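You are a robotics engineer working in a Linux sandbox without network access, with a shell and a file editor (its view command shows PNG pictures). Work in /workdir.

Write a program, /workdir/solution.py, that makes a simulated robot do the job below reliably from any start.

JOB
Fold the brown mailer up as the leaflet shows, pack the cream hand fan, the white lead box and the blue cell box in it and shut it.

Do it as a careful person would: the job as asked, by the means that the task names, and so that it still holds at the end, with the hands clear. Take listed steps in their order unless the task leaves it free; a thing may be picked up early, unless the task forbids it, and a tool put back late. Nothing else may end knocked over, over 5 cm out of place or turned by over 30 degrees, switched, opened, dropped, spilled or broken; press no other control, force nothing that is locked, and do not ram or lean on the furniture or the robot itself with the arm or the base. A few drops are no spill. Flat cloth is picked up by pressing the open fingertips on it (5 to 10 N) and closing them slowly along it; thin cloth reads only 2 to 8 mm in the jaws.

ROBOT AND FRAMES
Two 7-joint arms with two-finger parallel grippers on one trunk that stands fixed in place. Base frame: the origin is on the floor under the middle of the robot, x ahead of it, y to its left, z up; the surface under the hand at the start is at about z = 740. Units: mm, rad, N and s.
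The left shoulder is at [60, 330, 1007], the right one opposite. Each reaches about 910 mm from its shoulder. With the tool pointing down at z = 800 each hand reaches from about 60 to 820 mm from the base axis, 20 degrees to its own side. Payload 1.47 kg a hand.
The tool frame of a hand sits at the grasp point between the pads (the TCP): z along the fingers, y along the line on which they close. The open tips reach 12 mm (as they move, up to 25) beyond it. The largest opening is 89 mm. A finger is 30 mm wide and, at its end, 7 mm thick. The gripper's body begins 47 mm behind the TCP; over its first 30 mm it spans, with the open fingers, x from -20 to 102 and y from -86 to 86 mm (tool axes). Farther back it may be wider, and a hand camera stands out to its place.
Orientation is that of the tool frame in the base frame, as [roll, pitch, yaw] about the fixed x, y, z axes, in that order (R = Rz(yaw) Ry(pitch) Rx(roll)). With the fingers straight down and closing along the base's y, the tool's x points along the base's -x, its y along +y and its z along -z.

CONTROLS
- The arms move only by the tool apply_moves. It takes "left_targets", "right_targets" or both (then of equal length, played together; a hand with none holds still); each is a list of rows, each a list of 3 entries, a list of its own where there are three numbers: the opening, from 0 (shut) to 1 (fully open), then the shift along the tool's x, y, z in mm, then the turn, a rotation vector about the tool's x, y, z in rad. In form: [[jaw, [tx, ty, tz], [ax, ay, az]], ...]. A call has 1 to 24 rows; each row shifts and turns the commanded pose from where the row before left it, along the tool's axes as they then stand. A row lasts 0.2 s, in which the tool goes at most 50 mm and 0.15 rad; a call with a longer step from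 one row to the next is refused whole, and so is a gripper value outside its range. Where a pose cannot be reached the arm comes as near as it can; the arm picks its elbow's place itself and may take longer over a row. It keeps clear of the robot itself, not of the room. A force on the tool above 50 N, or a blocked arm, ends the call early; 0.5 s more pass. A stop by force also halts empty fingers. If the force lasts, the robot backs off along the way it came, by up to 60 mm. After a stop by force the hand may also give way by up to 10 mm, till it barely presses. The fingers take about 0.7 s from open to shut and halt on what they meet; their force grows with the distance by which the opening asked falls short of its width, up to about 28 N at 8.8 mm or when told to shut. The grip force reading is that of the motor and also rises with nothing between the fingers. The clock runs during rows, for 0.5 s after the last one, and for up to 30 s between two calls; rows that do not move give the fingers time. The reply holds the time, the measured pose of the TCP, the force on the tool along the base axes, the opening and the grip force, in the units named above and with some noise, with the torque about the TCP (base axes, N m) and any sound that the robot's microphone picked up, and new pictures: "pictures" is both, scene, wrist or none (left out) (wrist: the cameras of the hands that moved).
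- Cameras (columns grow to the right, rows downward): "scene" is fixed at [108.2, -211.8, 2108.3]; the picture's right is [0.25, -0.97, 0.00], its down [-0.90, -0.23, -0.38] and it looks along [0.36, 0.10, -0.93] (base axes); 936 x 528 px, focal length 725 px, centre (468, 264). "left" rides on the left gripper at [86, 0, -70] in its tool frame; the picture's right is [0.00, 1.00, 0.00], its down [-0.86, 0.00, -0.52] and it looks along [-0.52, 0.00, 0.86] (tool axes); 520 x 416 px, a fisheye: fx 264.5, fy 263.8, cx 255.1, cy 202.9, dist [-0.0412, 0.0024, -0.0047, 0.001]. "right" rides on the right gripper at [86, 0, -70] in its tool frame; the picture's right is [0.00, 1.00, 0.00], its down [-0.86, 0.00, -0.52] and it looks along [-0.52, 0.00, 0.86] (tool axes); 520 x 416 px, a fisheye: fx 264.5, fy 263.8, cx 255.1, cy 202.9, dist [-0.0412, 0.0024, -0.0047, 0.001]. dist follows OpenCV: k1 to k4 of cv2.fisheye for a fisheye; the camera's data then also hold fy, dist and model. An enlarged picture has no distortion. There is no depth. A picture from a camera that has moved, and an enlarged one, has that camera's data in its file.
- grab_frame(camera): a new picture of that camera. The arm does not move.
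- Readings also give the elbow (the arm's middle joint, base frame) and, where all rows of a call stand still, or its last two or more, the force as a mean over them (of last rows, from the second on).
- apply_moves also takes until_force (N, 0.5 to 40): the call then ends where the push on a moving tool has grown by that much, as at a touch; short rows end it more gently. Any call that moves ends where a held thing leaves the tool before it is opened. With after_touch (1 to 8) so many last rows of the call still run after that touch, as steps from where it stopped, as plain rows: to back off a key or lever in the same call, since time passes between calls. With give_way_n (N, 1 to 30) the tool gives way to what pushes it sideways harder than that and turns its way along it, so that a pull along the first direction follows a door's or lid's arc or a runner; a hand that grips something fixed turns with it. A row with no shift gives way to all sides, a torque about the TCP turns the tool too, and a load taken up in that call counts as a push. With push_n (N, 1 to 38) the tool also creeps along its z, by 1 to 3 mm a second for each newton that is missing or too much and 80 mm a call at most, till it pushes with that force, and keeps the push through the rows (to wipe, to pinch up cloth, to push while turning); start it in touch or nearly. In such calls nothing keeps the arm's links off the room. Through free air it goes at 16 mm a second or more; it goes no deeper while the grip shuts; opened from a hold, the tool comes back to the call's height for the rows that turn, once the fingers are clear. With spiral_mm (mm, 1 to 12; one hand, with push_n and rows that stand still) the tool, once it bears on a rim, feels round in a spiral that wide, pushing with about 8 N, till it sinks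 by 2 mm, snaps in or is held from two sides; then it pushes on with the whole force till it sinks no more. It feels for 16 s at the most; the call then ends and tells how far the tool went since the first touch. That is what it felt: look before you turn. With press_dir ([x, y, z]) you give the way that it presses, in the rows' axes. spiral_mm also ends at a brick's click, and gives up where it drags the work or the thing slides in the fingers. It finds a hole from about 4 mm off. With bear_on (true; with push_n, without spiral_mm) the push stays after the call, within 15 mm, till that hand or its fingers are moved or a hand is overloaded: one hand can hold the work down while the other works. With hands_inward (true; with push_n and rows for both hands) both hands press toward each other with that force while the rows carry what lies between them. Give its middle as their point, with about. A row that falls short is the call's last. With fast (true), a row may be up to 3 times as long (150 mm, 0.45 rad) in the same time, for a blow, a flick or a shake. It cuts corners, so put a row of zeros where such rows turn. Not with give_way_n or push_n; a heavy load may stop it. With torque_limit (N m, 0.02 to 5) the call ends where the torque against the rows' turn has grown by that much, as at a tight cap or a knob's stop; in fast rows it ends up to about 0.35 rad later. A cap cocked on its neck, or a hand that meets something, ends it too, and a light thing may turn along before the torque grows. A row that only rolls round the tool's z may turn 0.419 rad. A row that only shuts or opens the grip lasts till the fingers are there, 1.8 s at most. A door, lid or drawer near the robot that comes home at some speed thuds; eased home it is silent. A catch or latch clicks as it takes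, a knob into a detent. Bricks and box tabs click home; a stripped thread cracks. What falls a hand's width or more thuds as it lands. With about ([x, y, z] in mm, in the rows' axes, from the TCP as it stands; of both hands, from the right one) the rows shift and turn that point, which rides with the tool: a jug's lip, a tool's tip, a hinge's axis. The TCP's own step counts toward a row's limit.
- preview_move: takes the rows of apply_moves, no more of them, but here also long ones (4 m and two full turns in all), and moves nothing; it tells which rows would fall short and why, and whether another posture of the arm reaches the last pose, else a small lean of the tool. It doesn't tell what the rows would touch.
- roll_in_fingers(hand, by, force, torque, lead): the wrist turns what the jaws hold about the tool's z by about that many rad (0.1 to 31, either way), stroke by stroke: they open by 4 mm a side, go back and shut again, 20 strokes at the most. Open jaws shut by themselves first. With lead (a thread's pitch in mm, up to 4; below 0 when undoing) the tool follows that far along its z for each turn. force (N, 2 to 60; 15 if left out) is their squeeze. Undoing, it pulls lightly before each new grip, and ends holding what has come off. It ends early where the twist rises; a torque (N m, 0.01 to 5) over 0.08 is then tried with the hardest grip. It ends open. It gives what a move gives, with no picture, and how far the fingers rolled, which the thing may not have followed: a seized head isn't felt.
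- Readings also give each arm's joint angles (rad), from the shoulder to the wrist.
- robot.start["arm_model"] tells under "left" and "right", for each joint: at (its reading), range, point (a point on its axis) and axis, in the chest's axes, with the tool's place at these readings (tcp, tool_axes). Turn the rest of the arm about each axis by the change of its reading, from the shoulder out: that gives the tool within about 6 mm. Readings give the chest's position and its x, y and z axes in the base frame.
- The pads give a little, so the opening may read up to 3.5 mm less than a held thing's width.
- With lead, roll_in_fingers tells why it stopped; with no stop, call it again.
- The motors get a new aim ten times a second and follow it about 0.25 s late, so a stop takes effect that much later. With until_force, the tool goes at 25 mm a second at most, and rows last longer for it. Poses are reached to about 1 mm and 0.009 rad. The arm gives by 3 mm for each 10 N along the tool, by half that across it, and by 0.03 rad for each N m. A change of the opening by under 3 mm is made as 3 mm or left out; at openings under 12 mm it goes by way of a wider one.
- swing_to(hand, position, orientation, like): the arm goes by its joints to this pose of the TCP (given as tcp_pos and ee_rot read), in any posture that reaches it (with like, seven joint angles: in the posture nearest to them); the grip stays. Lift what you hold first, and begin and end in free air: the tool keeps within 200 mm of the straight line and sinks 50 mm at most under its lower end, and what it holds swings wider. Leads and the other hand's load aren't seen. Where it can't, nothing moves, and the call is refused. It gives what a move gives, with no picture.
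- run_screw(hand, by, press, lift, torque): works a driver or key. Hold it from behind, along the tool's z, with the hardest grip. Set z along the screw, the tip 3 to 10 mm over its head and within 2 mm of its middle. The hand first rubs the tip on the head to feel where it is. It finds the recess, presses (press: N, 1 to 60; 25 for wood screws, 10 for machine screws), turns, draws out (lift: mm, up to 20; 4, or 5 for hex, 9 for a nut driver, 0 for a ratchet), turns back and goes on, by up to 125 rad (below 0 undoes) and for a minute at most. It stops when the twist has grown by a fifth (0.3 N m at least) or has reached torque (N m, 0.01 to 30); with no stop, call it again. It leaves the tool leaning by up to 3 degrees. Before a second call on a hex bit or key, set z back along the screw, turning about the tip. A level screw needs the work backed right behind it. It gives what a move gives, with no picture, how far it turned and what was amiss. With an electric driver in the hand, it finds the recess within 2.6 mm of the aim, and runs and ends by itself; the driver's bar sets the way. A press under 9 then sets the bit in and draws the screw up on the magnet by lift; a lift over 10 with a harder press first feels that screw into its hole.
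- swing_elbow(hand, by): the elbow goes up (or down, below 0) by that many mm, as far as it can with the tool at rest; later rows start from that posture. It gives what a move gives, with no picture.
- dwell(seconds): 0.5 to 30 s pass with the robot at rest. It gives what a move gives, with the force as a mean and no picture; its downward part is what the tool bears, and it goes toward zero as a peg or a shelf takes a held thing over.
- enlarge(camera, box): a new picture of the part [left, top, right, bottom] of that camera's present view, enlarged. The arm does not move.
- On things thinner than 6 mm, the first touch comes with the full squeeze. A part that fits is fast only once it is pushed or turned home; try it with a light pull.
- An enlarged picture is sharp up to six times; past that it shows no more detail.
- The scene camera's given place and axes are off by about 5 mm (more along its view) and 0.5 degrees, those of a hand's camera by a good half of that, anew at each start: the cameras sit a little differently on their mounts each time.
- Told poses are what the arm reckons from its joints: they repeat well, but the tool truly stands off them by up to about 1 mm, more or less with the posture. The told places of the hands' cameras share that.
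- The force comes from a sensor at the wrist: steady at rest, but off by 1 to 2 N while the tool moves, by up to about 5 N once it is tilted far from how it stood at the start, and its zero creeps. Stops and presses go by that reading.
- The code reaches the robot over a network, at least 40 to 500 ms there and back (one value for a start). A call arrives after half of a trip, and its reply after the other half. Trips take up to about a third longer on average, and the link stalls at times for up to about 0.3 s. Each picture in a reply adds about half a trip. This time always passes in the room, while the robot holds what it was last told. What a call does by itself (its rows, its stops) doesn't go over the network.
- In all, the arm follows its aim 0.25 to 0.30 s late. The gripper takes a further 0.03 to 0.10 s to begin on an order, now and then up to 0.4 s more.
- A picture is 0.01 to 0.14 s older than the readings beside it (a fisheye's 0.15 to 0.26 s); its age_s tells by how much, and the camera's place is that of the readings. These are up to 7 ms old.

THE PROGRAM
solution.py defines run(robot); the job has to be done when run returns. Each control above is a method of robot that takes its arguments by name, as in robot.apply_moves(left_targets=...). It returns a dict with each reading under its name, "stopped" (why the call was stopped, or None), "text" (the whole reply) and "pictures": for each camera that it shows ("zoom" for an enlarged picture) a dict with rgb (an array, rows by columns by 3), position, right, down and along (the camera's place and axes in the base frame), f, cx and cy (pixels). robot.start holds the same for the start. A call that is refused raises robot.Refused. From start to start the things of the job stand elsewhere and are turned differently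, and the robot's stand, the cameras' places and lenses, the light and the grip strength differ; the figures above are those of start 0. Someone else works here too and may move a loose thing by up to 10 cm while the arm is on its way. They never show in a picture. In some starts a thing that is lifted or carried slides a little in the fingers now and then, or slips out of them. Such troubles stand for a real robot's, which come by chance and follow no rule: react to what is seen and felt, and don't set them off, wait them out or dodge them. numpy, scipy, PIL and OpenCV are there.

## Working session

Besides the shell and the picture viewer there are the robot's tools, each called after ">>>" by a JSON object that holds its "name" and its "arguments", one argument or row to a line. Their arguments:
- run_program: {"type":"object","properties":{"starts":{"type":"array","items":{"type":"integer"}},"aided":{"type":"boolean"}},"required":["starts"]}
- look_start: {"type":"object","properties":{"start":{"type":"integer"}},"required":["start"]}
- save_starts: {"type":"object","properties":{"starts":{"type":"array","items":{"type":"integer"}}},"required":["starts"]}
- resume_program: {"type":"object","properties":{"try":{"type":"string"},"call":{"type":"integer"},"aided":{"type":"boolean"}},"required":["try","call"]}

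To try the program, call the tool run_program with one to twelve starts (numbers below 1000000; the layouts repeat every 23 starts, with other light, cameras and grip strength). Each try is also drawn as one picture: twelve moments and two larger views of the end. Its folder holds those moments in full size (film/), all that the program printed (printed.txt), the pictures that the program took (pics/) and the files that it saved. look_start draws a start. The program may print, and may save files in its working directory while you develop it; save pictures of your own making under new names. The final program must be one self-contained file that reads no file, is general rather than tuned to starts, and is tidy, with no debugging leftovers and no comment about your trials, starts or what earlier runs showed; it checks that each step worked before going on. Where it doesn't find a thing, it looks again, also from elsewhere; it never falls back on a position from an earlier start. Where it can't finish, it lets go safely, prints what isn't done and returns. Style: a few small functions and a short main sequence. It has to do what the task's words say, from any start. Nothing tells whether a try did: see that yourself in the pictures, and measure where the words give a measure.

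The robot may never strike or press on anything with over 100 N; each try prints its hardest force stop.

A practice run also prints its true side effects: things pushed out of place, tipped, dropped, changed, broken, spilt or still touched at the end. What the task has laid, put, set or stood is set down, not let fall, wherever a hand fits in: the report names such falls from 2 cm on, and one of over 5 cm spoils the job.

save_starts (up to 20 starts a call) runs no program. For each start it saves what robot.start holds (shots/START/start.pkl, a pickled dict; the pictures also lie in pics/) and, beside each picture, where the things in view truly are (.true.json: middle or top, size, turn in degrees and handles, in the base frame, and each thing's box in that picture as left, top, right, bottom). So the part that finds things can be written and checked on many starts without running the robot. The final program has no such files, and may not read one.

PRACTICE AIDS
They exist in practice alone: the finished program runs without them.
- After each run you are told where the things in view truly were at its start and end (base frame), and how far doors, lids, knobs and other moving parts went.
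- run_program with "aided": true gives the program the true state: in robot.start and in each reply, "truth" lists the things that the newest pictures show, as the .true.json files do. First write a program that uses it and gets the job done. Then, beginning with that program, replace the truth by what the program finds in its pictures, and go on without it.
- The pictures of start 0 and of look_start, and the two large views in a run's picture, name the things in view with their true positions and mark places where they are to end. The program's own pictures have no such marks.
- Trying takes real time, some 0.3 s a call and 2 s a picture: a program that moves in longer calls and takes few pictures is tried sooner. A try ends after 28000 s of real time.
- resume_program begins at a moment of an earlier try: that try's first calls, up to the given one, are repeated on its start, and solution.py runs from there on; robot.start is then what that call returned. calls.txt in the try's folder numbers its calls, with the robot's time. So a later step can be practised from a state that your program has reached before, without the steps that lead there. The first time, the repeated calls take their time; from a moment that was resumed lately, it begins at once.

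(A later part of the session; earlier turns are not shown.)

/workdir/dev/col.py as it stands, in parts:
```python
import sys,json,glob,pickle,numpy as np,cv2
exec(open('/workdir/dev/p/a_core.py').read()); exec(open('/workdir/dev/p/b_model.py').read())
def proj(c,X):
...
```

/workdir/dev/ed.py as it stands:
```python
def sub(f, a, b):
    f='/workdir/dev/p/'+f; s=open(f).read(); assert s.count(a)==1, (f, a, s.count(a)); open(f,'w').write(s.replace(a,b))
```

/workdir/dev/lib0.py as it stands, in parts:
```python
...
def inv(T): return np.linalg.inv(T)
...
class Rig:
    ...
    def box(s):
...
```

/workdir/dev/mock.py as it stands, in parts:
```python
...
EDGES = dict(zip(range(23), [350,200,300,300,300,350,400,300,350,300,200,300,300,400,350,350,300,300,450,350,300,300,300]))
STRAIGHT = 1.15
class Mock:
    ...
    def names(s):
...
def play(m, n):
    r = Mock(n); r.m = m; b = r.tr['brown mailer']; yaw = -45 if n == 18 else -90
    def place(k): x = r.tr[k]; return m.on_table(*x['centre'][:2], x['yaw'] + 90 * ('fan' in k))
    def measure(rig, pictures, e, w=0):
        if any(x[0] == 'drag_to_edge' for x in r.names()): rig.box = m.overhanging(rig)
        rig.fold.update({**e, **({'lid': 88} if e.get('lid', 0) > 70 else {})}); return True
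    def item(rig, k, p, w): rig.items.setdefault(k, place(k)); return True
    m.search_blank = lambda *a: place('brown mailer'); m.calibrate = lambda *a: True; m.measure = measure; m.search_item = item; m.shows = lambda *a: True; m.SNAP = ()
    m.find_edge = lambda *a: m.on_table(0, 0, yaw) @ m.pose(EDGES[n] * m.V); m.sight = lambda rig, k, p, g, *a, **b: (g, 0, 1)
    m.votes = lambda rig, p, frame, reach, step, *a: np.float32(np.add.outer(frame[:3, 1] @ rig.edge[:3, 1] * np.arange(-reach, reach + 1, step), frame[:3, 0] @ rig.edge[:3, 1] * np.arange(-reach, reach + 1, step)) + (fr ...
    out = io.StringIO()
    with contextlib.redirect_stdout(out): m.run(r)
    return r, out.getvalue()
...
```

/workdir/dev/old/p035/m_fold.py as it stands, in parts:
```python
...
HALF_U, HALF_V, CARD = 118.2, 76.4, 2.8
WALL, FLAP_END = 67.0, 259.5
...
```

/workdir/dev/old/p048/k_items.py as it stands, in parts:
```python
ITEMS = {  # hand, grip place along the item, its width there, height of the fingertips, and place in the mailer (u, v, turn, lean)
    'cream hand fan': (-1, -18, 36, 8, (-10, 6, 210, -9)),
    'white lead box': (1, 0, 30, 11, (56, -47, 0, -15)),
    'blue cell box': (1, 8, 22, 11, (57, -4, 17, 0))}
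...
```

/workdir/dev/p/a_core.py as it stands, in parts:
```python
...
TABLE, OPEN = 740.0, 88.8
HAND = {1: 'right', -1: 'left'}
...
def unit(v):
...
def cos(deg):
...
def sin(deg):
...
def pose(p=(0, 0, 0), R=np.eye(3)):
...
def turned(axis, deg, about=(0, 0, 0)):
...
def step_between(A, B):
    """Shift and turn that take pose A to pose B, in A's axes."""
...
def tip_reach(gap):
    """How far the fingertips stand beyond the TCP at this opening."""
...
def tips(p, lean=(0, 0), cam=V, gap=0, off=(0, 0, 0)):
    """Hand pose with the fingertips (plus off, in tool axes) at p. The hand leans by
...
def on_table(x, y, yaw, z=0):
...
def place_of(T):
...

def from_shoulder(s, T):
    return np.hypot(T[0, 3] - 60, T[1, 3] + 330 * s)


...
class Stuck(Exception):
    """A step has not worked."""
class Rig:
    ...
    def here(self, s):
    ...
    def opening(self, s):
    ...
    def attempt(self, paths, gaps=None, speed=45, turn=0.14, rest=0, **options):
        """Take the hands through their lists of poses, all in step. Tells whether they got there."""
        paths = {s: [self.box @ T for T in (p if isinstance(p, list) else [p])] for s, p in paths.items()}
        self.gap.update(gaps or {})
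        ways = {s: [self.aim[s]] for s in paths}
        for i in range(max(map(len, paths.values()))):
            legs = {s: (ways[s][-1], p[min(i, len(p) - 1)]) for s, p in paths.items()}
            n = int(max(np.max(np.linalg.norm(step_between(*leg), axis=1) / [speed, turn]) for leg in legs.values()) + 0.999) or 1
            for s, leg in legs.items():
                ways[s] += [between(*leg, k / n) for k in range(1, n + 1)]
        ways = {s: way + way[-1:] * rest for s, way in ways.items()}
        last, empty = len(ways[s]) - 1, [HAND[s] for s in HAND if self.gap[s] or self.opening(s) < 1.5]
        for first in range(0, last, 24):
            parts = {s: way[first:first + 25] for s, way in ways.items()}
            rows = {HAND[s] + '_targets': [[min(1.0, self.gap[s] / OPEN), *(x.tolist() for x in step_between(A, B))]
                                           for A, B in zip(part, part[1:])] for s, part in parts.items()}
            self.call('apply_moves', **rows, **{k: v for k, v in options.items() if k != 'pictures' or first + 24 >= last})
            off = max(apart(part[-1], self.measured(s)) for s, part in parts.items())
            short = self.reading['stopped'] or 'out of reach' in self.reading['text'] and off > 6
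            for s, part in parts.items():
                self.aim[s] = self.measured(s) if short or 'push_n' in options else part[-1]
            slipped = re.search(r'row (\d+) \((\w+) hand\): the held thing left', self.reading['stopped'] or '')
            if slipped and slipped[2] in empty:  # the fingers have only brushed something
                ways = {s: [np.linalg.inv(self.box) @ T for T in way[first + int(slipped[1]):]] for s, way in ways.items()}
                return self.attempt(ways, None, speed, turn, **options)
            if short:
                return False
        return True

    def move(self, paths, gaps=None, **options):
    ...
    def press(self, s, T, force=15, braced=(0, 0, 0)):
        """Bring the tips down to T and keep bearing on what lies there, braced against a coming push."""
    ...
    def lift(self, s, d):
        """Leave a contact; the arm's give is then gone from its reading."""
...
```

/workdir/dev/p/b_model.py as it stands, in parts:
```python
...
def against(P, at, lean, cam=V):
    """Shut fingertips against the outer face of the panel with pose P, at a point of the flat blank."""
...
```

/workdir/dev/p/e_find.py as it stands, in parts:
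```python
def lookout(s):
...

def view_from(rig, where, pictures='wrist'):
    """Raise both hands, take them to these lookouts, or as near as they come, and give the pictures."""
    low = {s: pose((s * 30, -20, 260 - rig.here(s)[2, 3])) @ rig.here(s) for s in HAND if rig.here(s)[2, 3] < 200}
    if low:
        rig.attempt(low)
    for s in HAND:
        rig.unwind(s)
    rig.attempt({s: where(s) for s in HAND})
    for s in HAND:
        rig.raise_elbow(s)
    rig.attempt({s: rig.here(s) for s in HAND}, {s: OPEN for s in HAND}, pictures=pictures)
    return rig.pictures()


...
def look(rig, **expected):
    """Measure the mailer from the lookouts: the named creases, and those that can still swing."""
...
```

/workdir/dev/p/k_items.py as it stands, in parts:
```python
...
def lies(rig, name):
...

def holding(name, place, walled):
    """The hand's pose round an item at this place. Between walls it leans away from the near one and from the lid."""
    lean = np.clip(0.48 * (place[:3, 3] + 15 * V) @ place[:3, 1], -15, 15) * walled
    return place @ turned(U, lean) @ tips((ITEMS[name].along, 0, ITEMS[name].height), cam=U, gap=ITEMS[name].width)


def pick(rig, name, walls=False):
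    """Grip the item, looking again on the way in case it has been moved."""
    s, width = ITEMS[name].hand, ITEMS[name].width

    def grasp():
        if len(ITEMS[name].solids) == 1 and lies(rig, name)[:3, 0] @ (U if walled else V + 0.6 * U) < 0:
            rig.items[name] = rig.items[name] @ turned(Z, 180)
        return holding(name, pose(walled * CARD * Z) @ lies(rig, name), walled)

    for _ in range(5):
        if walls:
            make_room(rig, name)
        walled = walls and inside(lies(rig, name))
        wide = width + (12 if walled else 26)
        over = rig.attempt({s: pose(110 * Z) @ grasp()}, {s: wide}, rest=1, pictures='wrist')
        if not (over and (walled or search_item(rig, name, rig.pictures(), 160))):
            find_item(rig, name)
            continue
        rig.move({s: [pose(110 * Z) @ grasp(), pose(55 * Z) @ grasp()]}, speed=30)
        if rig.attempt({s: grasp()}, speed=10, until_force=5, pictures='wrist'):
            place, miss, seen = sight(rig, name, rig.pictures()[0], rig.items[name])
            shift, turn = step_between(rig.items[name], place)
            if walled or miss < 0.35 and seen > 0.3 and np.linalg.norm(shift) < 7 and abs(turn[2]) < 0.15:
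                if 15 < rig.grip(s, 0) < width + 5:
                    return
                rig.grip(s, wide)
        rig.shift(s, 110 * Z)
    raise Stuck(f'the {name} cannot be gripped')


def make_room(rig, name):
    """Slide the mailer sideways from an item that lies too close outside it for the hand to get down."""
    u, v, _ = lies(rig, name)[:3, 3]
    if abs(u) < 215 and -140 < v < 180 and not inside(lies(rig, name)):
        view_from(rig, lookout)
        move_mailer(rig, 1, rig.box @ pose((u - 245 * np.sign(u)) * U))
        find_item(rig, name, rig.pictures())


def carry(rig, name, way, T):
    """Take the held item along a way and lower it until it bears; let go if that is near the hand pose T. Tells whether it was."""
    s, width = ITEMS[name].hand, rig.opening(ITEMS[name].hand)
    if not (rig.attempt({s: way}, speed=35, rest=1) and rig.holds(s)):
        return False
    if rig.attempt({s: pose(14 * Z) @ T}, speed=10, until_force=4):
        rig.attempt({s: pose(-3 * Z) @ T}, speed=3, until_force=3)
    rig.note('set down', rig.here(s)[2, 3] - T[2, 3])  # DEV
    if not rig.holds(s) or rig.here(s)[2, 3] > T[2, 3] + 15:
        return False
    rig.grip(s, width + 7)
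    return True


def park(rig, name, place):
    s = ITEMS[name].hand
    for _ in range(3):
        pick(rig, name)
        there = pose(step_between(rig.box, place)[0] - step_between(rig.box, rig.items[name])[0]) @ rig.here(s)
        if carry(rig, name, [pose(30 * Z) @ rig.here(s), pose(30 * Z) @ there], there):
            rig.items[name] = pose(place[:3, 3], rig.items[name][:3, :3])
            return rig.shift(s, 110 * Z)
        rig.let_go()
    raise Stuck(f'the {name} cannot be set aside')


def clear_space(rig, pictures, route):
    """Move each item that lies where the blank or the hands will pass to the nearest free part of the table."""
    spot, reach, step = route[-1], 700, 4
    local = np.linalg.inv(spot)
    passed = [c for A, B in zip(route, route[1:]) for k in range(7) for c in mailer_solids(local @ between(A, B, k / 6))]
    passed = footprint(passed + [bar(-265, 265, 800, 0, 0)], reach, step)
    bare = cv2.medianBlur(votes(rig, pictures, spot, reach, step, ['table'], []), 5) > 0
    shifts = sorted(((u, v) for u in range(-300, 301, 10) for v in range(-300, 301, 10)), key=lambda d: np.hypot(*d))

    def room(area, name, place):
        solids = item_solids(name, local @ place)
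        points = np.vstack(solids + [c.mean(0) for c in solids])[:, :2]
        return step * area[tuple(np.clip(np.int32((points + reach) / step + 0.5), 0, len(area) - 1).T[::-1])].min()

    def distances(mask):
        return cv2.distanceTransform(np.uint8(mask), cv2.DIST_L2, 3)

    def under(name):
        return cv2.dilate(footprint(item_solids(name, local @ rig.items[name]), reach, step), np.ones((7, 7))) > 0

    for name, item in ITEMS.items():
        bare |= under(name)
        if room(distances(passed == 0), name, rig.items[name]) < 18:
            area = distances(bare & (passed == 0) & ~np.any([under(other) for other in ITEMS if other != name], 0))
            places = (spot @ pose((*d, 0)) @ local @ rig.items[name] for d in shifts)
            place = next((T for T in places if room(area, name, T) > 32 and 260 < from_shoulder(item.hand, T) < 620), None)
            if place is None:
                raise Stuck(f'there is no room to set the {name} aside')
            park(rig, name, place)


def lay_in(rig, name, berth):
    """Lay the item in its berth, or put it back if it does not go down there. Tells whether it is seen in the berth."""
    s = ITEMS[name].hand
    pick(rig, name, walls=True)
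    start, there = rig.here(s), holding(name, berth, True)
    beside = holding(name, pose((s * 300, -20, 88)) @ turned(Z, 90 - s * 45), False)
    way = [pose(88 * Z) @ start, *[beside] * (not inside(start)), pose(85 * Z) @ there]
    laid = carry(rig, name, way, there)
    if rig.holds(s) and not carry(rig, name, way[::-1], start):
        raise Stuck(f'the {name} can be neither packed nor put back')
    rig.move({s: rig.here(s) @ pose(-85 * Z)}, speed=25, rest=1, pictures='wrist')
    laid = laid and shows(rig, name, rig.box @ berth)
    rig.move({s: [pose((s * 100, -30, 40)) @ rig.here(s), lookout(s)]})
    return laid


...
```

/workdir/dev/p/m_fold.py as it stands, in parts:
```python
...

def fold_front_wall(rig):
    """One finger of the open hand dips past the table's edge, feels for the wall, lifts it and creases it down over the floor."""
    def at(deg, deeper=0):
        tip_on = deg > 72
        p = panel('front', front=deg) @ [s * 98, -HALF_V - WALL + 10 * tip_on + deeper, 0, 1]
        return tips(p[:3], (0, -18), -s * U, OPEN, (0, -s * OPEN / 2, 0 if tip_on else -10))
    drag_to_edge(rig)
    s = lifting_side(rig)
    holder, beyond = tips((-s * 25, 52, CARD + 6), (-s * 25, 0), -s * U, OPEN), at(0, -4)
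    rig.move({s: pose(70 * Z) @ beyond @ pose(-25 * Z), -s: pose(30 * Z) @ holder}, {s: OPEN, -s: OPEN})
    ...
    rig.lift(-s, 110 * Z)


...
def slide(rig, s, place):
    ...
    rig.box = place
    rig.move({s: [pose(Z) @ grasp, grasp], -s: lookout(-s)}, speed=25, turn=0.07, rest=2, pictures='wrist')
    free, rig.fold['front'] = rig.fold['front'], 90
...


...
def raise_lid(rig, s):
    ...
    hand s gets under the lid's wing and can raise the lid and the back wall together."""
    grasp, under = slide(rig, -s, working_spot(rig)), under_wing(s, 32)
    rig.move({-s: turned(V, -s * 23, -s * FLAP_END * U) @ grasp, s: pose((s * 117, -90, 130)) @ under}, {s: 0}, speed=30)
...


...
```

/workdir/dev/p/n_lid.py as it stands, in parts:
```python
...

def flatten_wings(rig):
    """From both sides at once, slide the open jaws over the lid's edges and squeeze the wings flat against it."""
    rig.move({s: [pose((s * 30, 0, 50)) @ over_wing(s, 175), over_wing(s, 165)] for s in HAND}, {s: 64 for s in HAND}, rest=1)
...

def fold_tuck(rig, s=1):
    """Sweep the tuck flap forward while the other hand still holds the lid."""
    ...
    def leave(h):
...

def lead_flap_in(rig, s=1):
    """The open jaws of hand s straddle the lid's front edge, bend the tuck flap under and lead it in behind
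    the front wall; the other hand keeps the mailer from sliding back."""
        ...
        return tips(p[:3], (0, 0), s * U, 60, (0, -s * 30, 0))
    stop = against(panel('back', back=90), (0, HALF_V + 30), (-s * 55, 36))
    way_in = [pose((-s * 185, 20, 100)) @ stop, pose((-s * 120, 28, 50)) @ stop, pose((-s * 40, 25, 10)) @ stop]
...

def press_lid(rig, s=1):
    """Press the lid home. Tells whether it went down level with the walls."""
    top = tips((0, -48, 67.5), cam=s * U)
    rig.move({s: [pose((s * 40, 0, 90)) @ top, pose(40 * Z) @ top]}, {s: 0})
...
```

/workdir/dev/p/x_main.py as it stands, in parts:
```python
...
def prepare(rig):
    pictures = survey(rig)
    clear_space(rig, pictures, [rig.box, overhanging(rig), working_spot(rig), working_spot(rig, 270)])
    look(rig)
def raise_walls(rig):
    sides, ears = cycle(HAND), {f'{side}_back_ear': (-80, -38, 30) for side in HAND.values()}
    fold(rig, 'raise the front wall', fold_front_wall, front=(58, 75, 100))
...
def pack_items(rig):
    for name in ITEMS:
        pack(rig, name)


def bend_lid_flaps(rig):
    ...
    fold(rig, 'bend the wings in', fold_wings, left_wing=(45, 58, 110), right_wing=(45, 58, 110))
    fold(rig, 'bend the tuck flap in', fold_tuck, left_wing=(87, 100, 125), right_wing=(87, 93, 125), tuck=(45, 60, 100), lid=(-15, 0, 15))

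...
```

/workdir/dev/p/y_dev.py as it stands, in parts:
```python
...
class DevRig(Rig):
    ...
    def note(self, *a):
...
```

View /workdir/dev/g1.png

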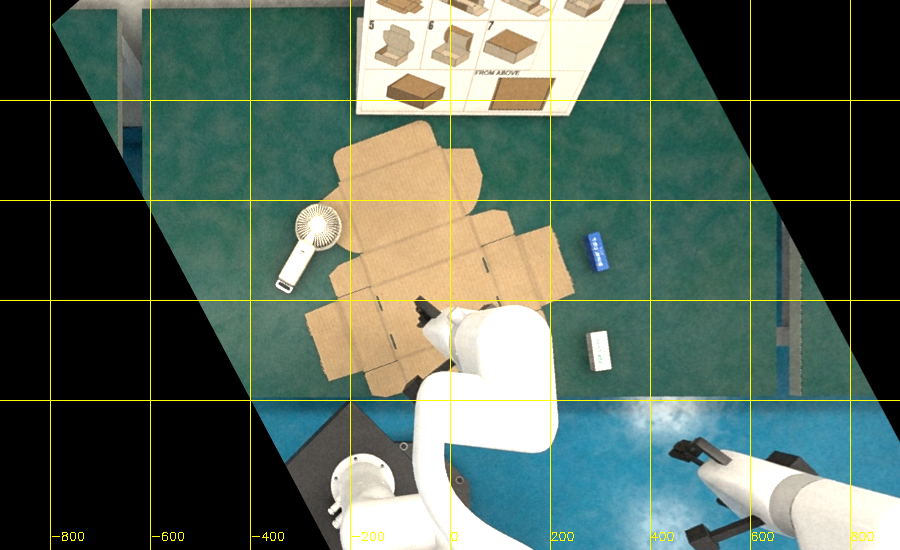

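```bash
cd /workdir; cp -r dev/p dev/old/p086; python3 - <<'E'
import sys; sys.path.insert(0,'dev')
from ed import sub
sub('a_core.py', '''def from_shoulder(s, T):
    return np.hypot(T[0, 3] - 60, T[1, 3] + 330 * s)
''', '''def to_shoulder(s, T):
    return [60, -330 * s, 1007] - T[:3, 3]


def from_shoulder(s, T):
    return np.linalg.norm(to_shoulder(s, T)[:2])


def stretch(s, T):
    """How far the wrist has to be from the shoulder for this hand pose; a straight arm gives 649."""
    x, y, z = to_shoulder(s, T) @ T[:3, :3]
    return np.hypot(np.hypot(x, y) - 76, z + 247)


def within_reach(s, T):
    """The hand pose, tilted about its tips toward the shoulder as far as its arm needs."""
    for _ in range(25):
        if stretch(s, T) < 622:
            break
        T = turned(np.cross(to_shoulder(s, T), T[:3, 2]), 1, (T @ pose(tip_reach(0) * Z))[:3, 3]) @ T
    return T
''')
sub('a_core.py', "paths = {s: [self.box @ T for T in", "paths = {s: [within_reach(s, self.box @ T) for T in")
sub('e_find.py', "    rig.attempt({s: where(s) for s in HAND})\n", "    rig.attempt({s: drawn_in(rig, s, where(s)) for s in HAND})\n")
sub('e_find.py', "def view_from(", '''def drawn_in(rig, s, T):
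    T = rig.box @ T
    while stretch(s, T) > 600:
        T = pose(to_shoulder(s, T) * [0.02, 0.02, 0]) @ T
    return np.linalg.inv(rig.box) @ T


def view_from(''')
s=open('dev/p/m_fold.py').read()
b=s.index('def fold_front_wall')
s='''

def slant(rig):
    """By how many degrees the table is turned to the left from standing square in front of the robot."""
    return place_of(rig.edge)[2] + 90


def far_side(rig):
    """The arm from which a slanting table is turned away, or 0."""
    return int(np.sign(slant(rig)) * (abs(slant(rig)) > 12))


def leading_side(rig):
    """The hand for the work that is far back on the table."""
    return -far_side(rig) or 1


def lifting_side(rig):
    """The far arm, or the side on which the front wall lies nearer to the table's edge."""
    return far_side(rig) or (1 if rig.box[:3, 0] @ rig.edge[:3, 1] < np.clip(rig.box[1, 3] / 1000, -0.06, 0.06) else -1)


def overhang(rig):
    """How far the blank may stand out past the table's edge: less where the robot's stand is close to it."""
    return np.interp(rig.edge[:3, 3] @ rig.edge[:3, 1], [210, 260], [10, 18])


def overhanging(rig):
    """Where the blank has to lie for a finger to get under the end of its front wall, past the table's
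    edge and at an easy distance from the lifting arm's shoulder."""
    s, (x, _, yaw) = lifting_side(rig), place_of(np.linalg.inv(rig.edge) @ rig.box)
    yaw = yaw if s * yaw < 4 else 0
    depth = (HALF_V + WALL) * cos(yaw) - s * 98 * sin(yaw) - overhang(rig) - 15 * abs(sin(yaw))
    places = [rig.edge @ pose((x + aside, depth, 0)) @ turned(Z, yaw) for aside in sorted(range(-300, 301, 2), key=abs)]
    return min(places, key=lambda T: max(abs(from_shoulder(s, T @ pose((s * 98, -205, 0))) - 472), 107))


def working_spot(rig, flat):
    """The place within easy reach of both arms. While the lid lies flat, it has to stay near the table's edge and more in line with it."""
    along, inward = rig.edge[:3, :2].T
    edge = rig.edge[:3, 3] @ inward
    middle = inward * np.clip(450, edge + 95, edge + (175 if flat else 270)) + along * 240 * along[0]
    return on_table(*middle[:2], slant(rig) * 0.55 * flat - 90)


def drag_to_edge(rig):
    for _ in range(7):
        s, (way, turn) = -lifting_side(rig), step_between(rig.box, overhanging(rig))
        if abs(rig.edge[:3, 1] @ rig.box[:3, :3] @ way) < overhang(rig) / 4 and np.linalg.norm(way) < 15 and abs(turn[2]) < 0.05:
            return
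        touch = tips((0, 60, CARD), gap=OPEN)
        rig.move({s: pose(25 * Z) @ touch}, {s: OPEN})
        rig.press(s, touch, 6)
        rig.note('drag', way, turn)  # DEV
        rig.attempt({s: pose(1.4 * way + 2 * unit(way)) @ turned(Z, 1.2 * np.degrees(turn[2])) @ rig.here(s)}, speed=5, turn=0.03, push_n=6)
        rig.lift(s, 40 * Z)
        look(rig)
    raise Stuck("the blank does not slide to the table's edge")


'''+s[b:]
s=s.replace("working_spot(rig, 270)","working_spot(rig, False)").replace("working_spot(rig))","working_spot(rig, True))")
s=s.replace("-s: lookout(-s)}","-s: drawn_in(rig, -s, lookout(-s))}")
open('dev/p/m_fold.py','w').write(s)
sub('x_main.py', "working_spot(rig), working_spot(rig, 270)]", "working_spot(rig, True), working_spot(rig, False)]")
sub('x_main.py', "sides, ears = cycle(HAND), {", "sides = cycle(s for s in HAND if s != far_side(rig))\n    ears = {")
sub('x_main.py', "left_wing=(87, 100, 125), right_wing=(87, 93, 125)", "left_wing=(87, 97, 125), right_wing=(87, 97, 125)")
s=open('dev/p/n_lid.py').read()
s=s.replace("def fold_tuck(rig, s=1):","def fold_tuck(rig):").replace("def lead_flap_in(rig, s=1):","def lead_flap_in(rig):").replace("def press_lid(rig, s=1):","def press_lid(rig):")
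s=s.replace("    flatten_wings(rig)\n    leave(s)","    s = leading_side(rig)\n    flatten_wings(rig)\n    leave(s)")
s=s.replace("    stop = against(","    s = leading_side(rig)\n    stop = against(").replace("    top = tips((0, -48","    s = leading_side(rig)\n    top = tips((0, -48")
s=s.replace("The open jaws of hand s straddle","The open jaws of one hand straddle")
open('dev/p/n_lid.py','w').write(s)
s=open('dev/p/k_items.py').read()
s=s.replace('''def holding(name''','''def hand_for(rig, name):
    """The hand on the item's own side, unless the item is too far for it."""
    s, place = ITEMS[name].hand, rig.items[name]
    return s if from_shoulder(s, place) < max(690, from_shoulder(-s, place)) else -s


def holding(name''')
s=s.replace("def pick(rig, name, walls=False):","def pick(rig, s, name, walls=False):").replace("    s, width = ITEMS[name].hand, ITEMS[name].width\n","    width = ITEMS[name].width\n")
s=s.replace("lies(rig, name)[:3, 0] @ (U if walled else V + 0.6 * U) < 0","rig.items[name][:2, 0] @ ([0, -1] if walled else [1, -0.6 * s]) < 0")
s=s.replace("def carry(rig, name, way, T):","def carry(rig, s, way, T):").replace("    s, width = ITEMS[name].hand, rig.opening(ITEMS[name].hand)\n","    width = rig.opening(s)\n").replace("carry(rig, name,","carry(rig, s,")
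s=s.replace("def park(rig, name, place):\n    s = ITEMS[name].hand\n","def park(rig, s, name, place):\n").replace("pick(rig, name","pick(rig, s, name")
s=s.replace("[pose(30 * Z) @ rig.here(s), pose(30 * Z) @ there]","[pose(52 * Z) @ rig.here(s), pose(52 * Z) @ there]")
s=s.replace("    s = ITEMS[name].hand\n    pick","    s = hand_for(rig, name)\n    pick")
s=s.replace("for u in range(-300, 301, 10) for v in range(-300, 301, 10)","for u in range(-900, 901, 15) for v in range(-900, 901, 15)")
s=s.replace("    for name, item in ITEMS.items():\n        bare |= under(name)","    for name in ITEMS:\n        s = hand_for(rig, name)\n        bare |= under(name)")
s=s.replace("if room(area, name, T) > 32 and 260 < from_shoulder(item.hand, T) < 620)","if 260 < from_shoulder(s, T) < 620 and room(area, name, T) > 32)").replace("park(rig, name, place)","park(rig, s, name, place)")
s=s.replace("rig.box @ pose((u - 245 * np.sign(u)) * U))","pose((u - 245 * np.sign(u)) * rig.edge[:3, 0]) @ rig.box)")
s=s.replace("@ rig.here(s), lookout(s)]})","@ rig.here(s), drawn_in(rig, s, lookout(s))]})")
open('dev/p/k_items.py','w').write(s)
E
sed -i "s/STRAIGHT = 1.15/STRAIGHT = 0.85/" dev/mock.py; dev/mk; python3 dev/mock.py 18 0 6 1 | cut -c1-900
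```

```text
Traceback (most recent call last):
  File "/workdir/dev/mock.py", line 67, in <module>
    r, out = play(m, n); print(n, EDGES[n], f'{r.t:.0f}s {r.n} calls', sum('park' in l for l in m.DevRig.me.lines) // 2, 'parked', r.bad, out[:out.index('[')])
             ~~~~^^^^^^
  File "/workdir/dev/mock.py", line 62, in play
    with contextlib.redirect_stdout(out): m.run(r)
                                          ~~~~~^^^
  File "/workdir/solution.py", line 1220, in run
    try: plain_run(robot)
         ~~~~~~~~~^^^^^^^
  File "/workdir/solution.py", line 1149, in run
    steps[0](rig)
    ~~~~~~~~^^^^^
  File "/workdir/solution.py", line 1100, in prepare
    clear_space(rig, pictures, [rig.box, overhanging(rig), working_spot(rig, True), working_spot(rig, False)])
    ~~~~~~~~~~~^^^^^^^^^^^^^^^^^^^^^^^^^^^^^^^^^^^^^^^^^^^^^^^^^^^^^^^^^^^^^^^^^^^^^^^^^^^^^^^^^^^^^^^^^^^^^^^
  File "/workdir/solution.py", line 723, in clear_space
    park(rig, s, name, place)
    ~~~~^^^^^^^^^^^^^^^^^^^^^
  File "/workdir/solution.py", line 687, in park
    if carry(rig, s, [pose(52 * Z) @ rig.here(s), pose(52 * Z) @ there], there):
       ~~~~~^^^^^^^^^^^^^^^^^^^^^^^^^^^^^^^^^^^^^^^^^^^^^^^^^^^^^^^^^^^^^^^^^^^
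  File "/workdir/solution.py", line 672, in carry
    if not (rig.attempt({s: way}, speed=35, rest=1) and rig.holds(s)):
            ~~~~~~~~~~~^^^^^^^^^^^^^^^^^^^^^^^^^^^^
  File "/workdir/solution.py", line 153, in attempt
    self.call('apply_moves', **rows, **{k: v for k, v in options.items() if k != 'pictures' or first + 24 >= last})
    ~~~~~~~~~^^^^^^^^^^^^^^^^^^^^^^^^^^^^^^^^^^^^^^^^^^^^^^^^^^^^^^^^^^^^^^^^^^^^^^^^^^^^^^^^^^^^^^^^^^^^^^^^^^^^^^
  File "/workdir/solution.py", line 1194, in call
    try: super().call(name, **a)
         ~~~~~~~~~~~~^^^^^^^^^^^
  File "/workdir/solution.py", line 116, in call
    self.reading = getattr(self.robot, name)(**args)
                   ~~~~~~~~~~~~~~~~~~~~~~~~~^^^^^^^^
  File "/workdir/solution.py", line 1175, in f
    try: r = getattr(s.robot, name)(**a)
             ~~~~~~~~~~~~~~~~~~~~~~^^^^^
  File "/workdir/dev/mock.py", line 44, in apply_moves
    return s.reply()
           ~~~~~~~^^
  File "/workdir/dev/mock.py", line 24, in reply
    s.n += 1; N = s.names(); width = next((s.m.ITEMS[n[2]['name']].width for n in N if n[0] in ('pick', 'park', 'pack', 'carry')), 3)
                                     ~~~~^^^^^^^^^^^^^^^^^^^^^^^^^^^^^^^^^^^^^^^^^^^^^^^^^^^^^^^^^^^^^^^^^^^^^^^^^^^^^^^^^^^^^^^^^^^^
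  File "/workdir/dev/mock.py", line 24, in <genexpr>
    s.n += 1; N = s.names(); width = next((s.m.ITEMS[n[2]['name']].width for n in N if n[0] in ('pick', 'park', 'pack', 'carry')), 3)
                                                     ~~~~^^^^^^^^
KeyError: "local variable ''name'' is not defined"
```

```bash
cd /workdir; sed -i "s/('pick', 'park', 'pack', 'carry')/('pick', 'park', 'pack')/" dev/mock.py; cat >> dev/mock.py <<'E'
E
python3 - <<'E'
s=open('/workdir/dev/mock.py').read()
s=s.replace("    out = io.StringIO()\n","""    plain = m.__dict__.setdefault('plain_reach', m.within_reach); r.tilts = {}
    def reach(s, T):
        P = plain(s, T); d = np.degrees(np.linalg.norm(m.step_between(T, P)[1]))
        if d > 0.5: k = '%s:%d' % [x for x in r.names() if x[0] not in ('<listcomp>', '<dictcomp>')][0][:2] + m.HAND[s][0]; r.tilts[k] = max(r.tilts.get(k, 0), round(d))
        return P
    m.within_reach = reach
    out = io.StringIO()
""").replace("r.bad, out","r.bad, 'tilts', r.tilts, out")
open('/workdir/dev/mock.py','w').write(s)
E
python3 dev/mock.py 18 0 6 1 | cut -c1-1500
```

```text
18 450 531s 289 calls 1 parked {} tilts {'fold_front_wall:833r': 6, 'fold_front_wall:834r': 3, 'fold_ears:937r': 3, 'fold_ears:936r': 1, 'fold_side:981r': 7, 'fold_side:983r': 7, 'fold_side:984r': 7, 'fold_wings:1007r': 2, 'fold_tuck:1034l': 3, 'lead_flap_in:1056r': 14, 'lead_flap_in:1057r': 18, 'lead_flap_in:1062r': 14} 
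0 350 455s 247 calls 0 parked {'carry:672 l J7': 2, 'carry:674 l J7': 8, 'carry:675 l J7': 6, 'carry:679 l J7': 1, 'lay_in:736 l J7': 5, 'lay_in:738 l J7': 3} tilts {} 
6 400 467s 256 calls 1 parked {} tilts {} 
1 200 512s 286 calls 1 parked {'pinch_front_wall:841 l J4': 1, 'carry:672 l J7': 2, 'carry:674 l J7': 8, 'carry:675 l J7': 6, 'carry:679 l J7': 1, 'lay_in:736 l J7': 5, 'lay_in:738 l J7': 3} tilts {} 
```

>>> {"name": "run_program", "arguments": {
  "starts": [18],
  "aided": true
}}

```text
start 18: the program ran to its end; ended at 124 s after 54 calls; force stops 1, the hardest at 50 N; side effects: none; picture: runs/087_start18/film.png
truly, at the start (base frame, mm): brown mailer middle [424.0, 477.0, 741.0], turned -25.0 degrees; cream hand fan middle [313.0, 741.0, 761.0], turned -75.0 degrees; brown mailer inside top [425.0, 480.0, 743.0], turned -25.0 degrees; white lead box middle [576.0, 190.0, 750.0], turned 52.0 degrees; blue cell box middle [709.0, 331.0, 751.0], turned 60.0 degrees; brown mailer front wall middle [376.0, 377.0, 741.0], turned to 0.0 degrees (shut 90.0, open 0.0); brown mailer left front ear middle [241.0, 442.0, 741.0], turned to -0.0 degrees (shut 90.0, open 0.0); brown mailer left outer wall middle [286.0, 542.0, 741.0], turned to 0.0 degrees (shut 90.0, open 0.0); brown mailer left wall top middle [252.0, 558.0, 741.0], turned to 0.0 degrees (shut 90.0, open 0.0); brown mailer left inner wall middle [219.0, 574.0, 741.0], turned to 0.0 degrees (shut 90.0, open 0.0); brown mailer back wall middle [471.0, 577.0, 741.0], turned to -0.0 degrees (shut 90.0, open 0.0); brown mailer left back ear middle [335.0, 640.0, 741.0], turned to 0.0 degrees (shut 90.0, open 0.0); brown mailer right front ear middle [512.0, 314.0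, 741.0], turned to -0.0 degrees (shut 90.0, open 0.0); brown mailer right outer wall middle [561.0, 411.0, 741.0], turned to 0.0 degrees (shut 90.0, open 0.0); brown mailer right wall top middle [595.0, 396.0, 741.0], turned to 0.0 degrees (shut 90.0, open 0.0); brown mailer right back ear middle [606.0, 511.0, 741.0], turned to 0.0 degrees (shut 90.0, open 0.0)
truly, at the end (base frame, mm): brown mailer middle [424.0, 477.0, 741.0], turned -25.0 degrees; cream hand fan middle [254.0, 785.0, 761.0], turned -75.0 degrees; brown mailer inside top [425.0, 480.0, 743.0], turned -25.0 degrees; white lead box middle [576.0, 190.0, 750.0], turned 52.0 degrees; blue cell box middle [709.0, 331.0, 751.0], turned 60.0 degrees; brown mailer left inner wall middle [219.0, 574.0, 742.0], turned to 0.0 degrees (shut 90.0, open 0.0); brown mailer left wall top middle [252.0, 558.0, 741.0], turned to 0.0 degrees (shut 90.0, open 0.0); brown mailer left front ear middle [241.0, 442.0, 741.0], turned to -0.0 degrees (shut 90.0, open 0.0); brown mailer left outer wall middle [286.0, 542.0, 741.0], turned to 0.0 degrees (shut 90.0, open 0.0); brown mailer right front ear middle [512.0, 314.0, 741.0], turned to -0.0 degrees (shut 90.0, open 0.0); brown mailer left back ear middle [335.0, 640.0, 741.0], turned to 0.0 degrees (shut 90.0, open 0.0)
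truly, parts that move: brown mailer front wall turns from 90 (shut) to 0 (open) degrees: 0 at the start, 0 to 0 on the way, 0 at the end; brown mailer left front ear turns from 90 (shut) to 0 (open) degrees: -0 at the start, -0 to -0 on the way, -0 at the end; brown mailer left outer wall turns from 90 (shut) to 0 (open) degrees: 0 at the start, 0 to 0 on the way, 0 at the end; brown mailer left wall top turns from 90 (shut) to 0 (open) degrees: 0 at the start, 0 to 0 on the way, 0 at the end; brown mailer left inner wall turns from 90 (shut) to 0 (open) degrees: 0 at the start, 0 to 0 on the way, 0 at the end; brown mailer back wall turns from 90 (shut) to 0 (open) degrees: -0 at the start, -0 to -0 on the way, -0 at the end; brown mailer left back ear turns from 90 (shut) to 0 (open) degrees: 0 at the start, 0 to 0 on the way, 0 at the end; brown mailer right front ear turns from 90 (shut) to 0 (open) degrees: -0 at the start, -0 to -0 on the way, -0 at the end
Stopped: the white lead box cannot be gripped. Not done: prepare, raise walls, turn ears in, lock sides, pack items, bend lid flaps, shut lid
[] 112s real
```

```bash
cd /workdir; dev/lg 087 "LOOK|==|!!|calib|set down|drag|edge score|slid|felt" 170 | head -60
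```

```text
### 087_start18
calibrate 0.00537 [ 2.5  1.2 -1.5 -0.1  0.1  0.1  0.4  0.   4.1 -0.2  0.1  0.2]
edge score 2.64e+03
set down -0.642
24 t68 pick:644 l[ 190 -146  123] F[0 0 0] g56 !! left hand out of reach, approached as far as the arm can: row 15 (row 15: the arm would meet the other arm; short by 41.
26 t70 view_from:449 l[ 137 -154  222] F[0 1 0] g56 r[ 176 -204  347] F[-1  0  1] g89 !! stopped in row 2 (left hand): the force on the tool passed its limit at 50 N (the
30 t76 pick:644 l[ 155 -161  209] F[0 0 0] g56 !! left hand out of reach, approached as far as the arm can: row 1 (row 1: the arm would meet the other arm; short by 19.0 
35 t88 pick:644 l[ 144 -158  166] F[-2  1  0] g56 !! left hand out of reach, approached as far as the arm can: row 11 (row 11: the arm would meet the other arm; short by 
41 t99 pick:644 l[ 138 -156  168] F[-1  1  0] g56 !! left hand out of reach, approached as far as the arm can: row 10 (row 10: the arm would meet the other arm; short by 
47 t111 pick:644 l[ 139 -157  167] F[-1  2  1] g56 !! left hand out of reach, approached as far as the arm can: row 10 (row 10: the arm would meet the other arm; short by
```

```bash
cd /workdir; python3 - <<'E'
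import sys; sys.path.insert(0,'dev')
from ed import sub
sub('k_items.py', "over = rig.attempt({s: pose(110 * Z) @ grasp()}, {s: wide}", "aside = {-s: np.linalg.inv(rig.box) @ tips((400, s * 330, TABLE + 300), cam=U)} if s != ITEMS[name].hand else {}\n        over = rig.attempt({s: pose(110 * Z) @ grasp(), **aside}, {s: wide}")
E
dev/mk; python3 dev/mock.py 18 | cut -c1-200
```

```text
18 450 534s 289 calls 1 parked {} tilts {'fold_front_wall:834r': 6, 'fold_front_wall:835r': 3, 'fold_ears:938r': 3, 'fold_ears:937r': 1, 'fold_side:982r': 7, 'fold_side:984r': 7, 'fold_side:985r': 7, 
```

>>> {"name": "run_program", "arguments": {
  "starts": [18],
  "aided": true
}}

```text
start 18: the program ran to its end; ended at 1162 s after 632 calls; force stops 0; side effects: none; picture: runs/088_start18/film.png
truly, at the start (base frame, mm): brown mailer middle [424.0, 477.0, 741.0], turned -25.0 degrees; cream hand fan middle [313.0, 741.0, 761.0], turned -75.0 degrees; brown mailer inside top [425.0, 480.0, 743.0], turned -25.0 degrees; white lead box middle [576.0, 190.0, 750.0], turned 52.0 degrees; blue cell box middle [709.0, 331.0, 751.0], turned 60.0 degrees; brown mailer front wall middle [376.0, 377.0, 741.0], turned to 0.0 degrees (shut 90.0, open 0.0); brown mailer left front ear middle [241.0, 442.0, 741.0], turned to -0.0 degrees (shut 90.0, open 0.0); brown mailer left outer wall middle [286.0, 542.0, 741.0], turned to 0.0 degrees (shut 90.0, open 0.0); brown mailer left wall top middle [252.0, 558.0, 741.0], turned to 0.0 degrees (shut 90.0, open 0.0); brown mailer left inner wall middle [219.0, 574.0, 741.0], turned to 0.0 degrees (shut 90.0, open 0.0); brown mailer back wall middle [471.0, 577.0, 741.0], turned to -0.0 degrees (shut 90.0, open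 0.0); brown mailer left back ear middle [335.0, 640.0, 741.0], turned to 0.0 degrees (shut 90.0, open 0.0); brown mailer right front ear middle [512.0, 314.0, 741.0], turned to -0.0 degrees (shut 90.0, open 0.0); brown mailer right outer wall middle [561.0, 411.0, 741.0], turned to 0.0 degrees (shut 90.0, open 0.0); brown mailer right wall top middle [595.0, 396.0, 741.0], turned to 0.0 degrees (shut 90.0, open 0.0); brown mailer right back ear middle [606.0, 511.0, 741.0], turned to 0.0 degrees (shut 90.0, open 0.0)
truly, at the end (base frame, mm): brown mailer middle [483.0, 330.0, 741.0], turned -38.0 degrees; cream hand fan middle [253.0, 786.0, 761.0], turned -75.0 degrees; brown mailer inside top [485.0, 333.0, 743.0], turned -38.0 degrees; white lead box middle [144.0, 627.0, 750.0], turned 52.0 degrees; blue cell box middle [94.0, 693.0, 751.0], turned 60.0 degrees; brown mailer left inner wall middle [305.0, 471.0, 742.0], turned to -0.0 degrees (shut 90.0, open 0.0); brown mailer right front ear middle [532.0, 151.0, 742.0], turned to -0.0 degrees (shut 90.0, open 0.0); brown mailer left wall top middle [334.0, 448.0, 742.0], turned to -0.0 degrees (shut 90.0, open 0.0); brown mailer left front ear middle [297.0, 337.0, 742.0], turned to 0.0 degrees (shut 90.0, open 0.0); brown mailer right inner wall middle [660.0, 189.0, 742.0], turned to -0.0 degrees (shut 90.0, open 0.0); brown mailer left outer wall middle [363.0, 425.0, 742.0], turned to 0.0 degrees (shut 90.0, open 0.0); brown mailer right wall top middle [632.0, 212.0, 742.0], turned to 0.0 degrees (shut 90.0, open 0.0); brown mailer right outer wall middle [602.0, 235.0, 742.0], turned to 0.0 degrees (shut 90.0, open 0.0); brown mailer left back ear middle [433.0, 509.0, 742.0], turned to 0.0 degrees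 (shut 90.0, open 0.0)
truly, parts that move: brown mailer front wall turns from 90 (shut) to 0 (open) degrees: 0 at the start, 0 to 0.1 on the way, 0.1 at the end; brown mailer left front ear turns from 90 (shut) to 0 (open) degrees: -0 at the start, -0 to -0 on the way, 0 at the end; brown mailer left outer wall turns from 90 (shut) to 0 (open) degrees: 0 at the start, 0 to 0.1 on the way, 0 at the end; brown mailer left wall top turns from 90 (shut) to 0 (open) degrees: 0 at the start, 0 to 0 on the way, -0 at the end; brown mailer left inner wall turns from 90 (shut) to 0 (open) degrees: 0 at the start, 0 to 0 on the way, -0 at the end; brown mailer back wall turns from 90 (shut) to 0 (open) degrees: -0 at the start, -0 to -0 on the way, 0 at the end; brown mailer left back ear turns from 90 (shut) to 0 (open) degrees: 0 at the start, 0 to 0 on the way, 0 at the end; brown mailer right front ear turns from 90 (shut) to 0 (open) degrees: -0 at the start, -0 to -0 on the way, -0 at the end
Trouble in trying to raise the front wall: the blank does not slide to the table's edge
Trouble in trying to raise the front wall: the blank does not slide to the table's edge
Trouble in trying to raise the front wall: the blank does not slide to the table's edge
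Trouble in trying to raise the front wall: the blank does not slide to the table's edge
Trouble in trying to raise the front wall: the blank does not slide to the table's edge
Trouble in trying to raise the front wall: the blank does not slide to the table's edge
Trouble in trying to raise the front wall: the blank does not slide to the table's edge
Stopped: could not raise the front wall. Not done: raise walls, turn ears in, lock sides, pack items, bend lid flaps, shut lid
['== raise the front wall'] 1319s real
```

```bash
cd /workdir; dev/lg 088 "LOOK|==|!!|set down|^drag|slid|felt" 190 | head -70
```

```text
### 088_start18
set down 0.358
set down 0.139
set down -0.56
LOOK [422.2 476.8 -25.3] moved [-0.5  0.6  0.1] miss 0.005 seen 0.95 l=-0 f=1 b=-0 | true d=[1.6 0.9 0.3] t0 
== raise the front wall
drag [ 42.9 -81.5   0. ] [ 0.   0.  -0.3]
LOOK [431.5 401.4 -26.3] moved [ 40.6 -64.2  -1. ] miss 0.005 seen 0.95 l=0 f=3 b=-1 | true d=[1.5 0.3 0.3] t0 
drag [  2.6 -17.3   0. ] [ 0.   0.  -0.3]
LOOK [438.3 388.9 -27. ] moved [11.5 -8.2 -0.8] miss 0.004 seen 0.96 l=-1 f=3 b=0 | true d=[0.6 0.4 0. ] t0 
drag [ -3.6 -10.9   0. ] [ 0.   0.  -0.3]
LOOK [438.7 385.2 -27.7] moved [ 2.1 -3.1 -0.7] miss 0.004 seen 0.97 l=1 f=3 b=-1 | true d=[ 1.2  0.4 -0.3] t0 
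drag [-2.7 -8.8  0. ] [ 0.   0.  -0.3]
LOOK [439.8 383.  -28. ] moved [ 2.  -1.5 -0.3] miss 0.005 seen 0.97 l=-1 f=3 b=-0 | true d=[1.  0.6 0. ] t0 
drag [-2.5 -8.   0. ] [ 0.   0.  -0.3]
LOOK [441.7 379.3 -28.6] moved [ 3.4 -2.3 -0.6] miss 0.004 seen 0.97 l=0 f=2 b=-0 | true d=[ 1.2  0.3 -0.4] t0 
drag [-2.  -6.9  0. ] [ 0.   0.  -0.3]
LOOK [445.2 376.  -29.1] moved [ 4.6 -1.3 -0.5] miss 0.004 seen 0.97 l=-0 f=2 b=-0 | true d=[0.7 0.4 0.1] t0 
drag [-2. -7.  0.] [ 0.   0.  -0.3]
LOOK [446.1 374.2 -29.4] moved [ 1.6 -1.1 -0.3] miss 0.004 seen 0.97 l=-0 f=2 b=-0 | true d=[ 0.9  0.2 -0.6] t0 
LOOK [446.6 373.8 -29.4] moved [ 0.7 -0.1  0. ] miss 0.004 seen 0.98 l=-1 f=4 b=1 | true d=[ 0.2  0.3 -0.6] t0 
== raise the front wall
drag [-1.8 -6.5  0. ] [ 0.   0.  -0.3]
LOOK [447.5 371.  -29.9] moved [ 2.1 -2.1 -0.5] miss 0.004 seen 0.98 l=-1 f=3 b=1 | true d=[ 0.5  0.3 -0.1] t0 
drag [-1.4 -5.2  0. ] [ 0.   0.  -0.3]
LOOK [448.  369.6 -30.2] moved [ 1.2 -0.9 -0.3] miss 0.003 seen 0.98 l=-1 f=3 b=1 | true d=[0.7 0.8 0.2] t0 
drag [-1.2 -4.6  0. ] [ 0.   0.  -0.3]
LOOK [449.4 367.8 -30.5] moved [ 2.2 -0.9 -0.3] miss 0.004 seen 0.98 l=-1 f=3 b=0 | true d=[ 0.4  0.5 -0.5] t0 
drag [-1.1 -4.3  0. ] [ 0.   0.  -0.3]
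LOOK [450.5 366.4 -30.7] moved [ 1.7 -0.6 -0.2] miss 0.003 seen 0.97 l=-1 f=3 b=1 | true d=[ 0.1  0.8 -0.3] t0 
drag [-1.  -4.1  0. ] [ 0.   0.  -0.3]
LOOK [452.6 364.8 -31. ] moved [ 2.6 -0.3 -0.4] miss 0.003 seen 0.98 l=-2 f=3 b=1 | true d=[0.3 0.4 0. ] t0 
drag [-1.1 -4.5  0. ] [ 0.   0.  -0.2]
LOOK [454.5 363.8 -31.3] moved [ 2.2  0.1 -0.2] miss 0.003 seen 0.98 l=-1 f=3 b=1 | true d=[0.3 0.4 0.3] t0 
drag [-1.3 -5.1  0. ] [ 0.   0.  -0.2]
LOOK [455.2 362.4 -31.5] moved [ 1.3 -0.8 -0.2] miss 0.003 seen 0.98 l=-1 f=3 b=1 | true d=[ 0.4  0.9 -0.5] t0 
LOOK [455.7 362.5 -31.5] moved [0.4 0.3 0. ] miss 0.003 seen 0.98 l=-1 f=3 b=0 | true d=[ 0.   0.6 -0.5] t0 
== raise the front wall
drag [-1.2 -5.   0. ] [ 0.   0.  -0.2]
LOOK [456.1 360.6 -31.7] moved [ 1.3 -1.3 -0.2] miss 0.003 seen 0.98 l=-1 f=2 b=1 | true d=[ 0.6  0.8 -0.3] t0 
drag [-1. -4.  0.] [ 0.   0.  -0.2]
LOOK [457.3 359.8 -32. ] moved [ 1.5 -0.1 -0.2] miss 0.004 seen 0.98 l=-1 f=2 b=1 | true d=[ 0.5  0.5 -0. ] t0 
drag [-1.  -4.3  0. ] [ 0.   0.  -0.2]
LOOK [458.2 358.3 -32.2] moved [ 1.6 -0.8 -0.2] miss 0.004 seen 0.98 l=-1 f=3 b=0 | true d=[0.3 1.1 0.2] t0 
drag [-0.9 -3.8  0. ] [ 0.   0.  -0.2]
LOOK [459.3 356.5 -32.4] moved [ 1.9 -0.9 -0.2] miss 0.003 seen 0.98 l=-1 f=3 b=1 | true d=[ 0.3  0.8 -0.6] t0 
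drag [-0.8 -3.4  0. ] [ 0.   0.  -0.2]
LOOK [460.6 355.6 -32.8] moved [ 1.6 -0.1 -0.4] miss 0.003 seen 0.98 l=-1 f=2 b=1 | true d=[ 0.2  0.6 -0.2] t0 
drag [-0.8 -3.7  0. ] [ 0.   0.  -0.2]
LOOK [461.9 353.5 -33. ] moved [ 2.2 -1.1 -0.2] miss 0.003 seen 0.98 l=-1 f=3 b=1 | true d=[-0.2  0.5  0. ] t0 
drag [-0.7 -3.1  0. ] [ 0.   0.  -0.2]
LOOK [462.8 352.6 -33.3] moved [ 1.2 -0.3 -0.3] miss 0.003 seen 0.98 l=-1 f=2 b=0 | true d=[-0.   0.4  0.3] t0 
LOOK [462.7 352.9 -33.3] moved [-0.1  0.2  0. ] miss 0.004 seen 0.98 l=-1 f=3 b=0 | true d=[0.1 0.3 0.3] t0 
== raise the front wall
drag [-0.7 -3.3  0. ] [ 0.   0.  -0.2]
LOOK [463.7 351.5 -33.5] moved [ 1.5 -0.6 -0.2] miss 0.004 seen 0.98 l=-2 f=3 b=1 | true d=[-0.   0.6 -0.5] t0 
drag [-0.6 -3.   0. ] [ 0.   0.  -0.2]
LOOK [464.4 349.7 -33.7] moved [ 1.6 -1.1 -0.2] miss 0.005 seen 0.98 l=-1 f=3 b=1 | true d=[ 0.3  0.5 -0.3] t0 
drag [-0.5 -2.3  0. ] [ 0.   0.  -0.2]
LOOK [465.3 349.2 -34. ] moved [ 1.  -0.  -0.4] miss 0.003 seen 0.98 l=-1 f=1 b=1 | true d=[0.7 0.3 0. ] t0 
drag [-0.5 -2.5  0. ] [ 0.   0.  -0.2]
LOOK [465.8 348.4 -34.2] moved [ 0.9 -0.3 -0.1] miss 0.003 seen 0.98 l=-2 f=2 b=1 | true d=[0.7 1.1 0.2] t0 
drag [-0.5 -2.4  0. ] [ 0.   0.  -0.2]
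LOOK [467.  347.8 -34.3] moved [ 1.4  0.1 -0.1] miss 0.003 seen 0.98 l=-2 f=2 b=1 | true d=[0.7 0.7 0.3] t0 
drag [-0.5 -2.8  0. ] [ 0.   0.  -0.2]
LOOK [467.7 346.8 -34.5] moved [ 1.1 -0.4 -0.2] miss 0.003 seen 0.98 l=-1 f=2 b=1 | true d=[ 0.1  0.4 -0.5] t0 
drag [-0.5 -2.5  0. ] [ 0.   0.  -0.2]
LOOK [468.2 346.  -34.7] moved [ 0.8 -0.4 -0.2] miss 0.003 seen 0.98 l=-2 f=-0 b=1 | true d=[ 0.7  0.5 -0.3] t0 
LOOK [468.5 346.2 -34.7] moved [0.2 0.3 0. ] miss 0.003 seen 0.98 l=-1 f=3 b=1 | true d=[ 0.5  0.2 -0.3] t0 
== raise the front wall
```

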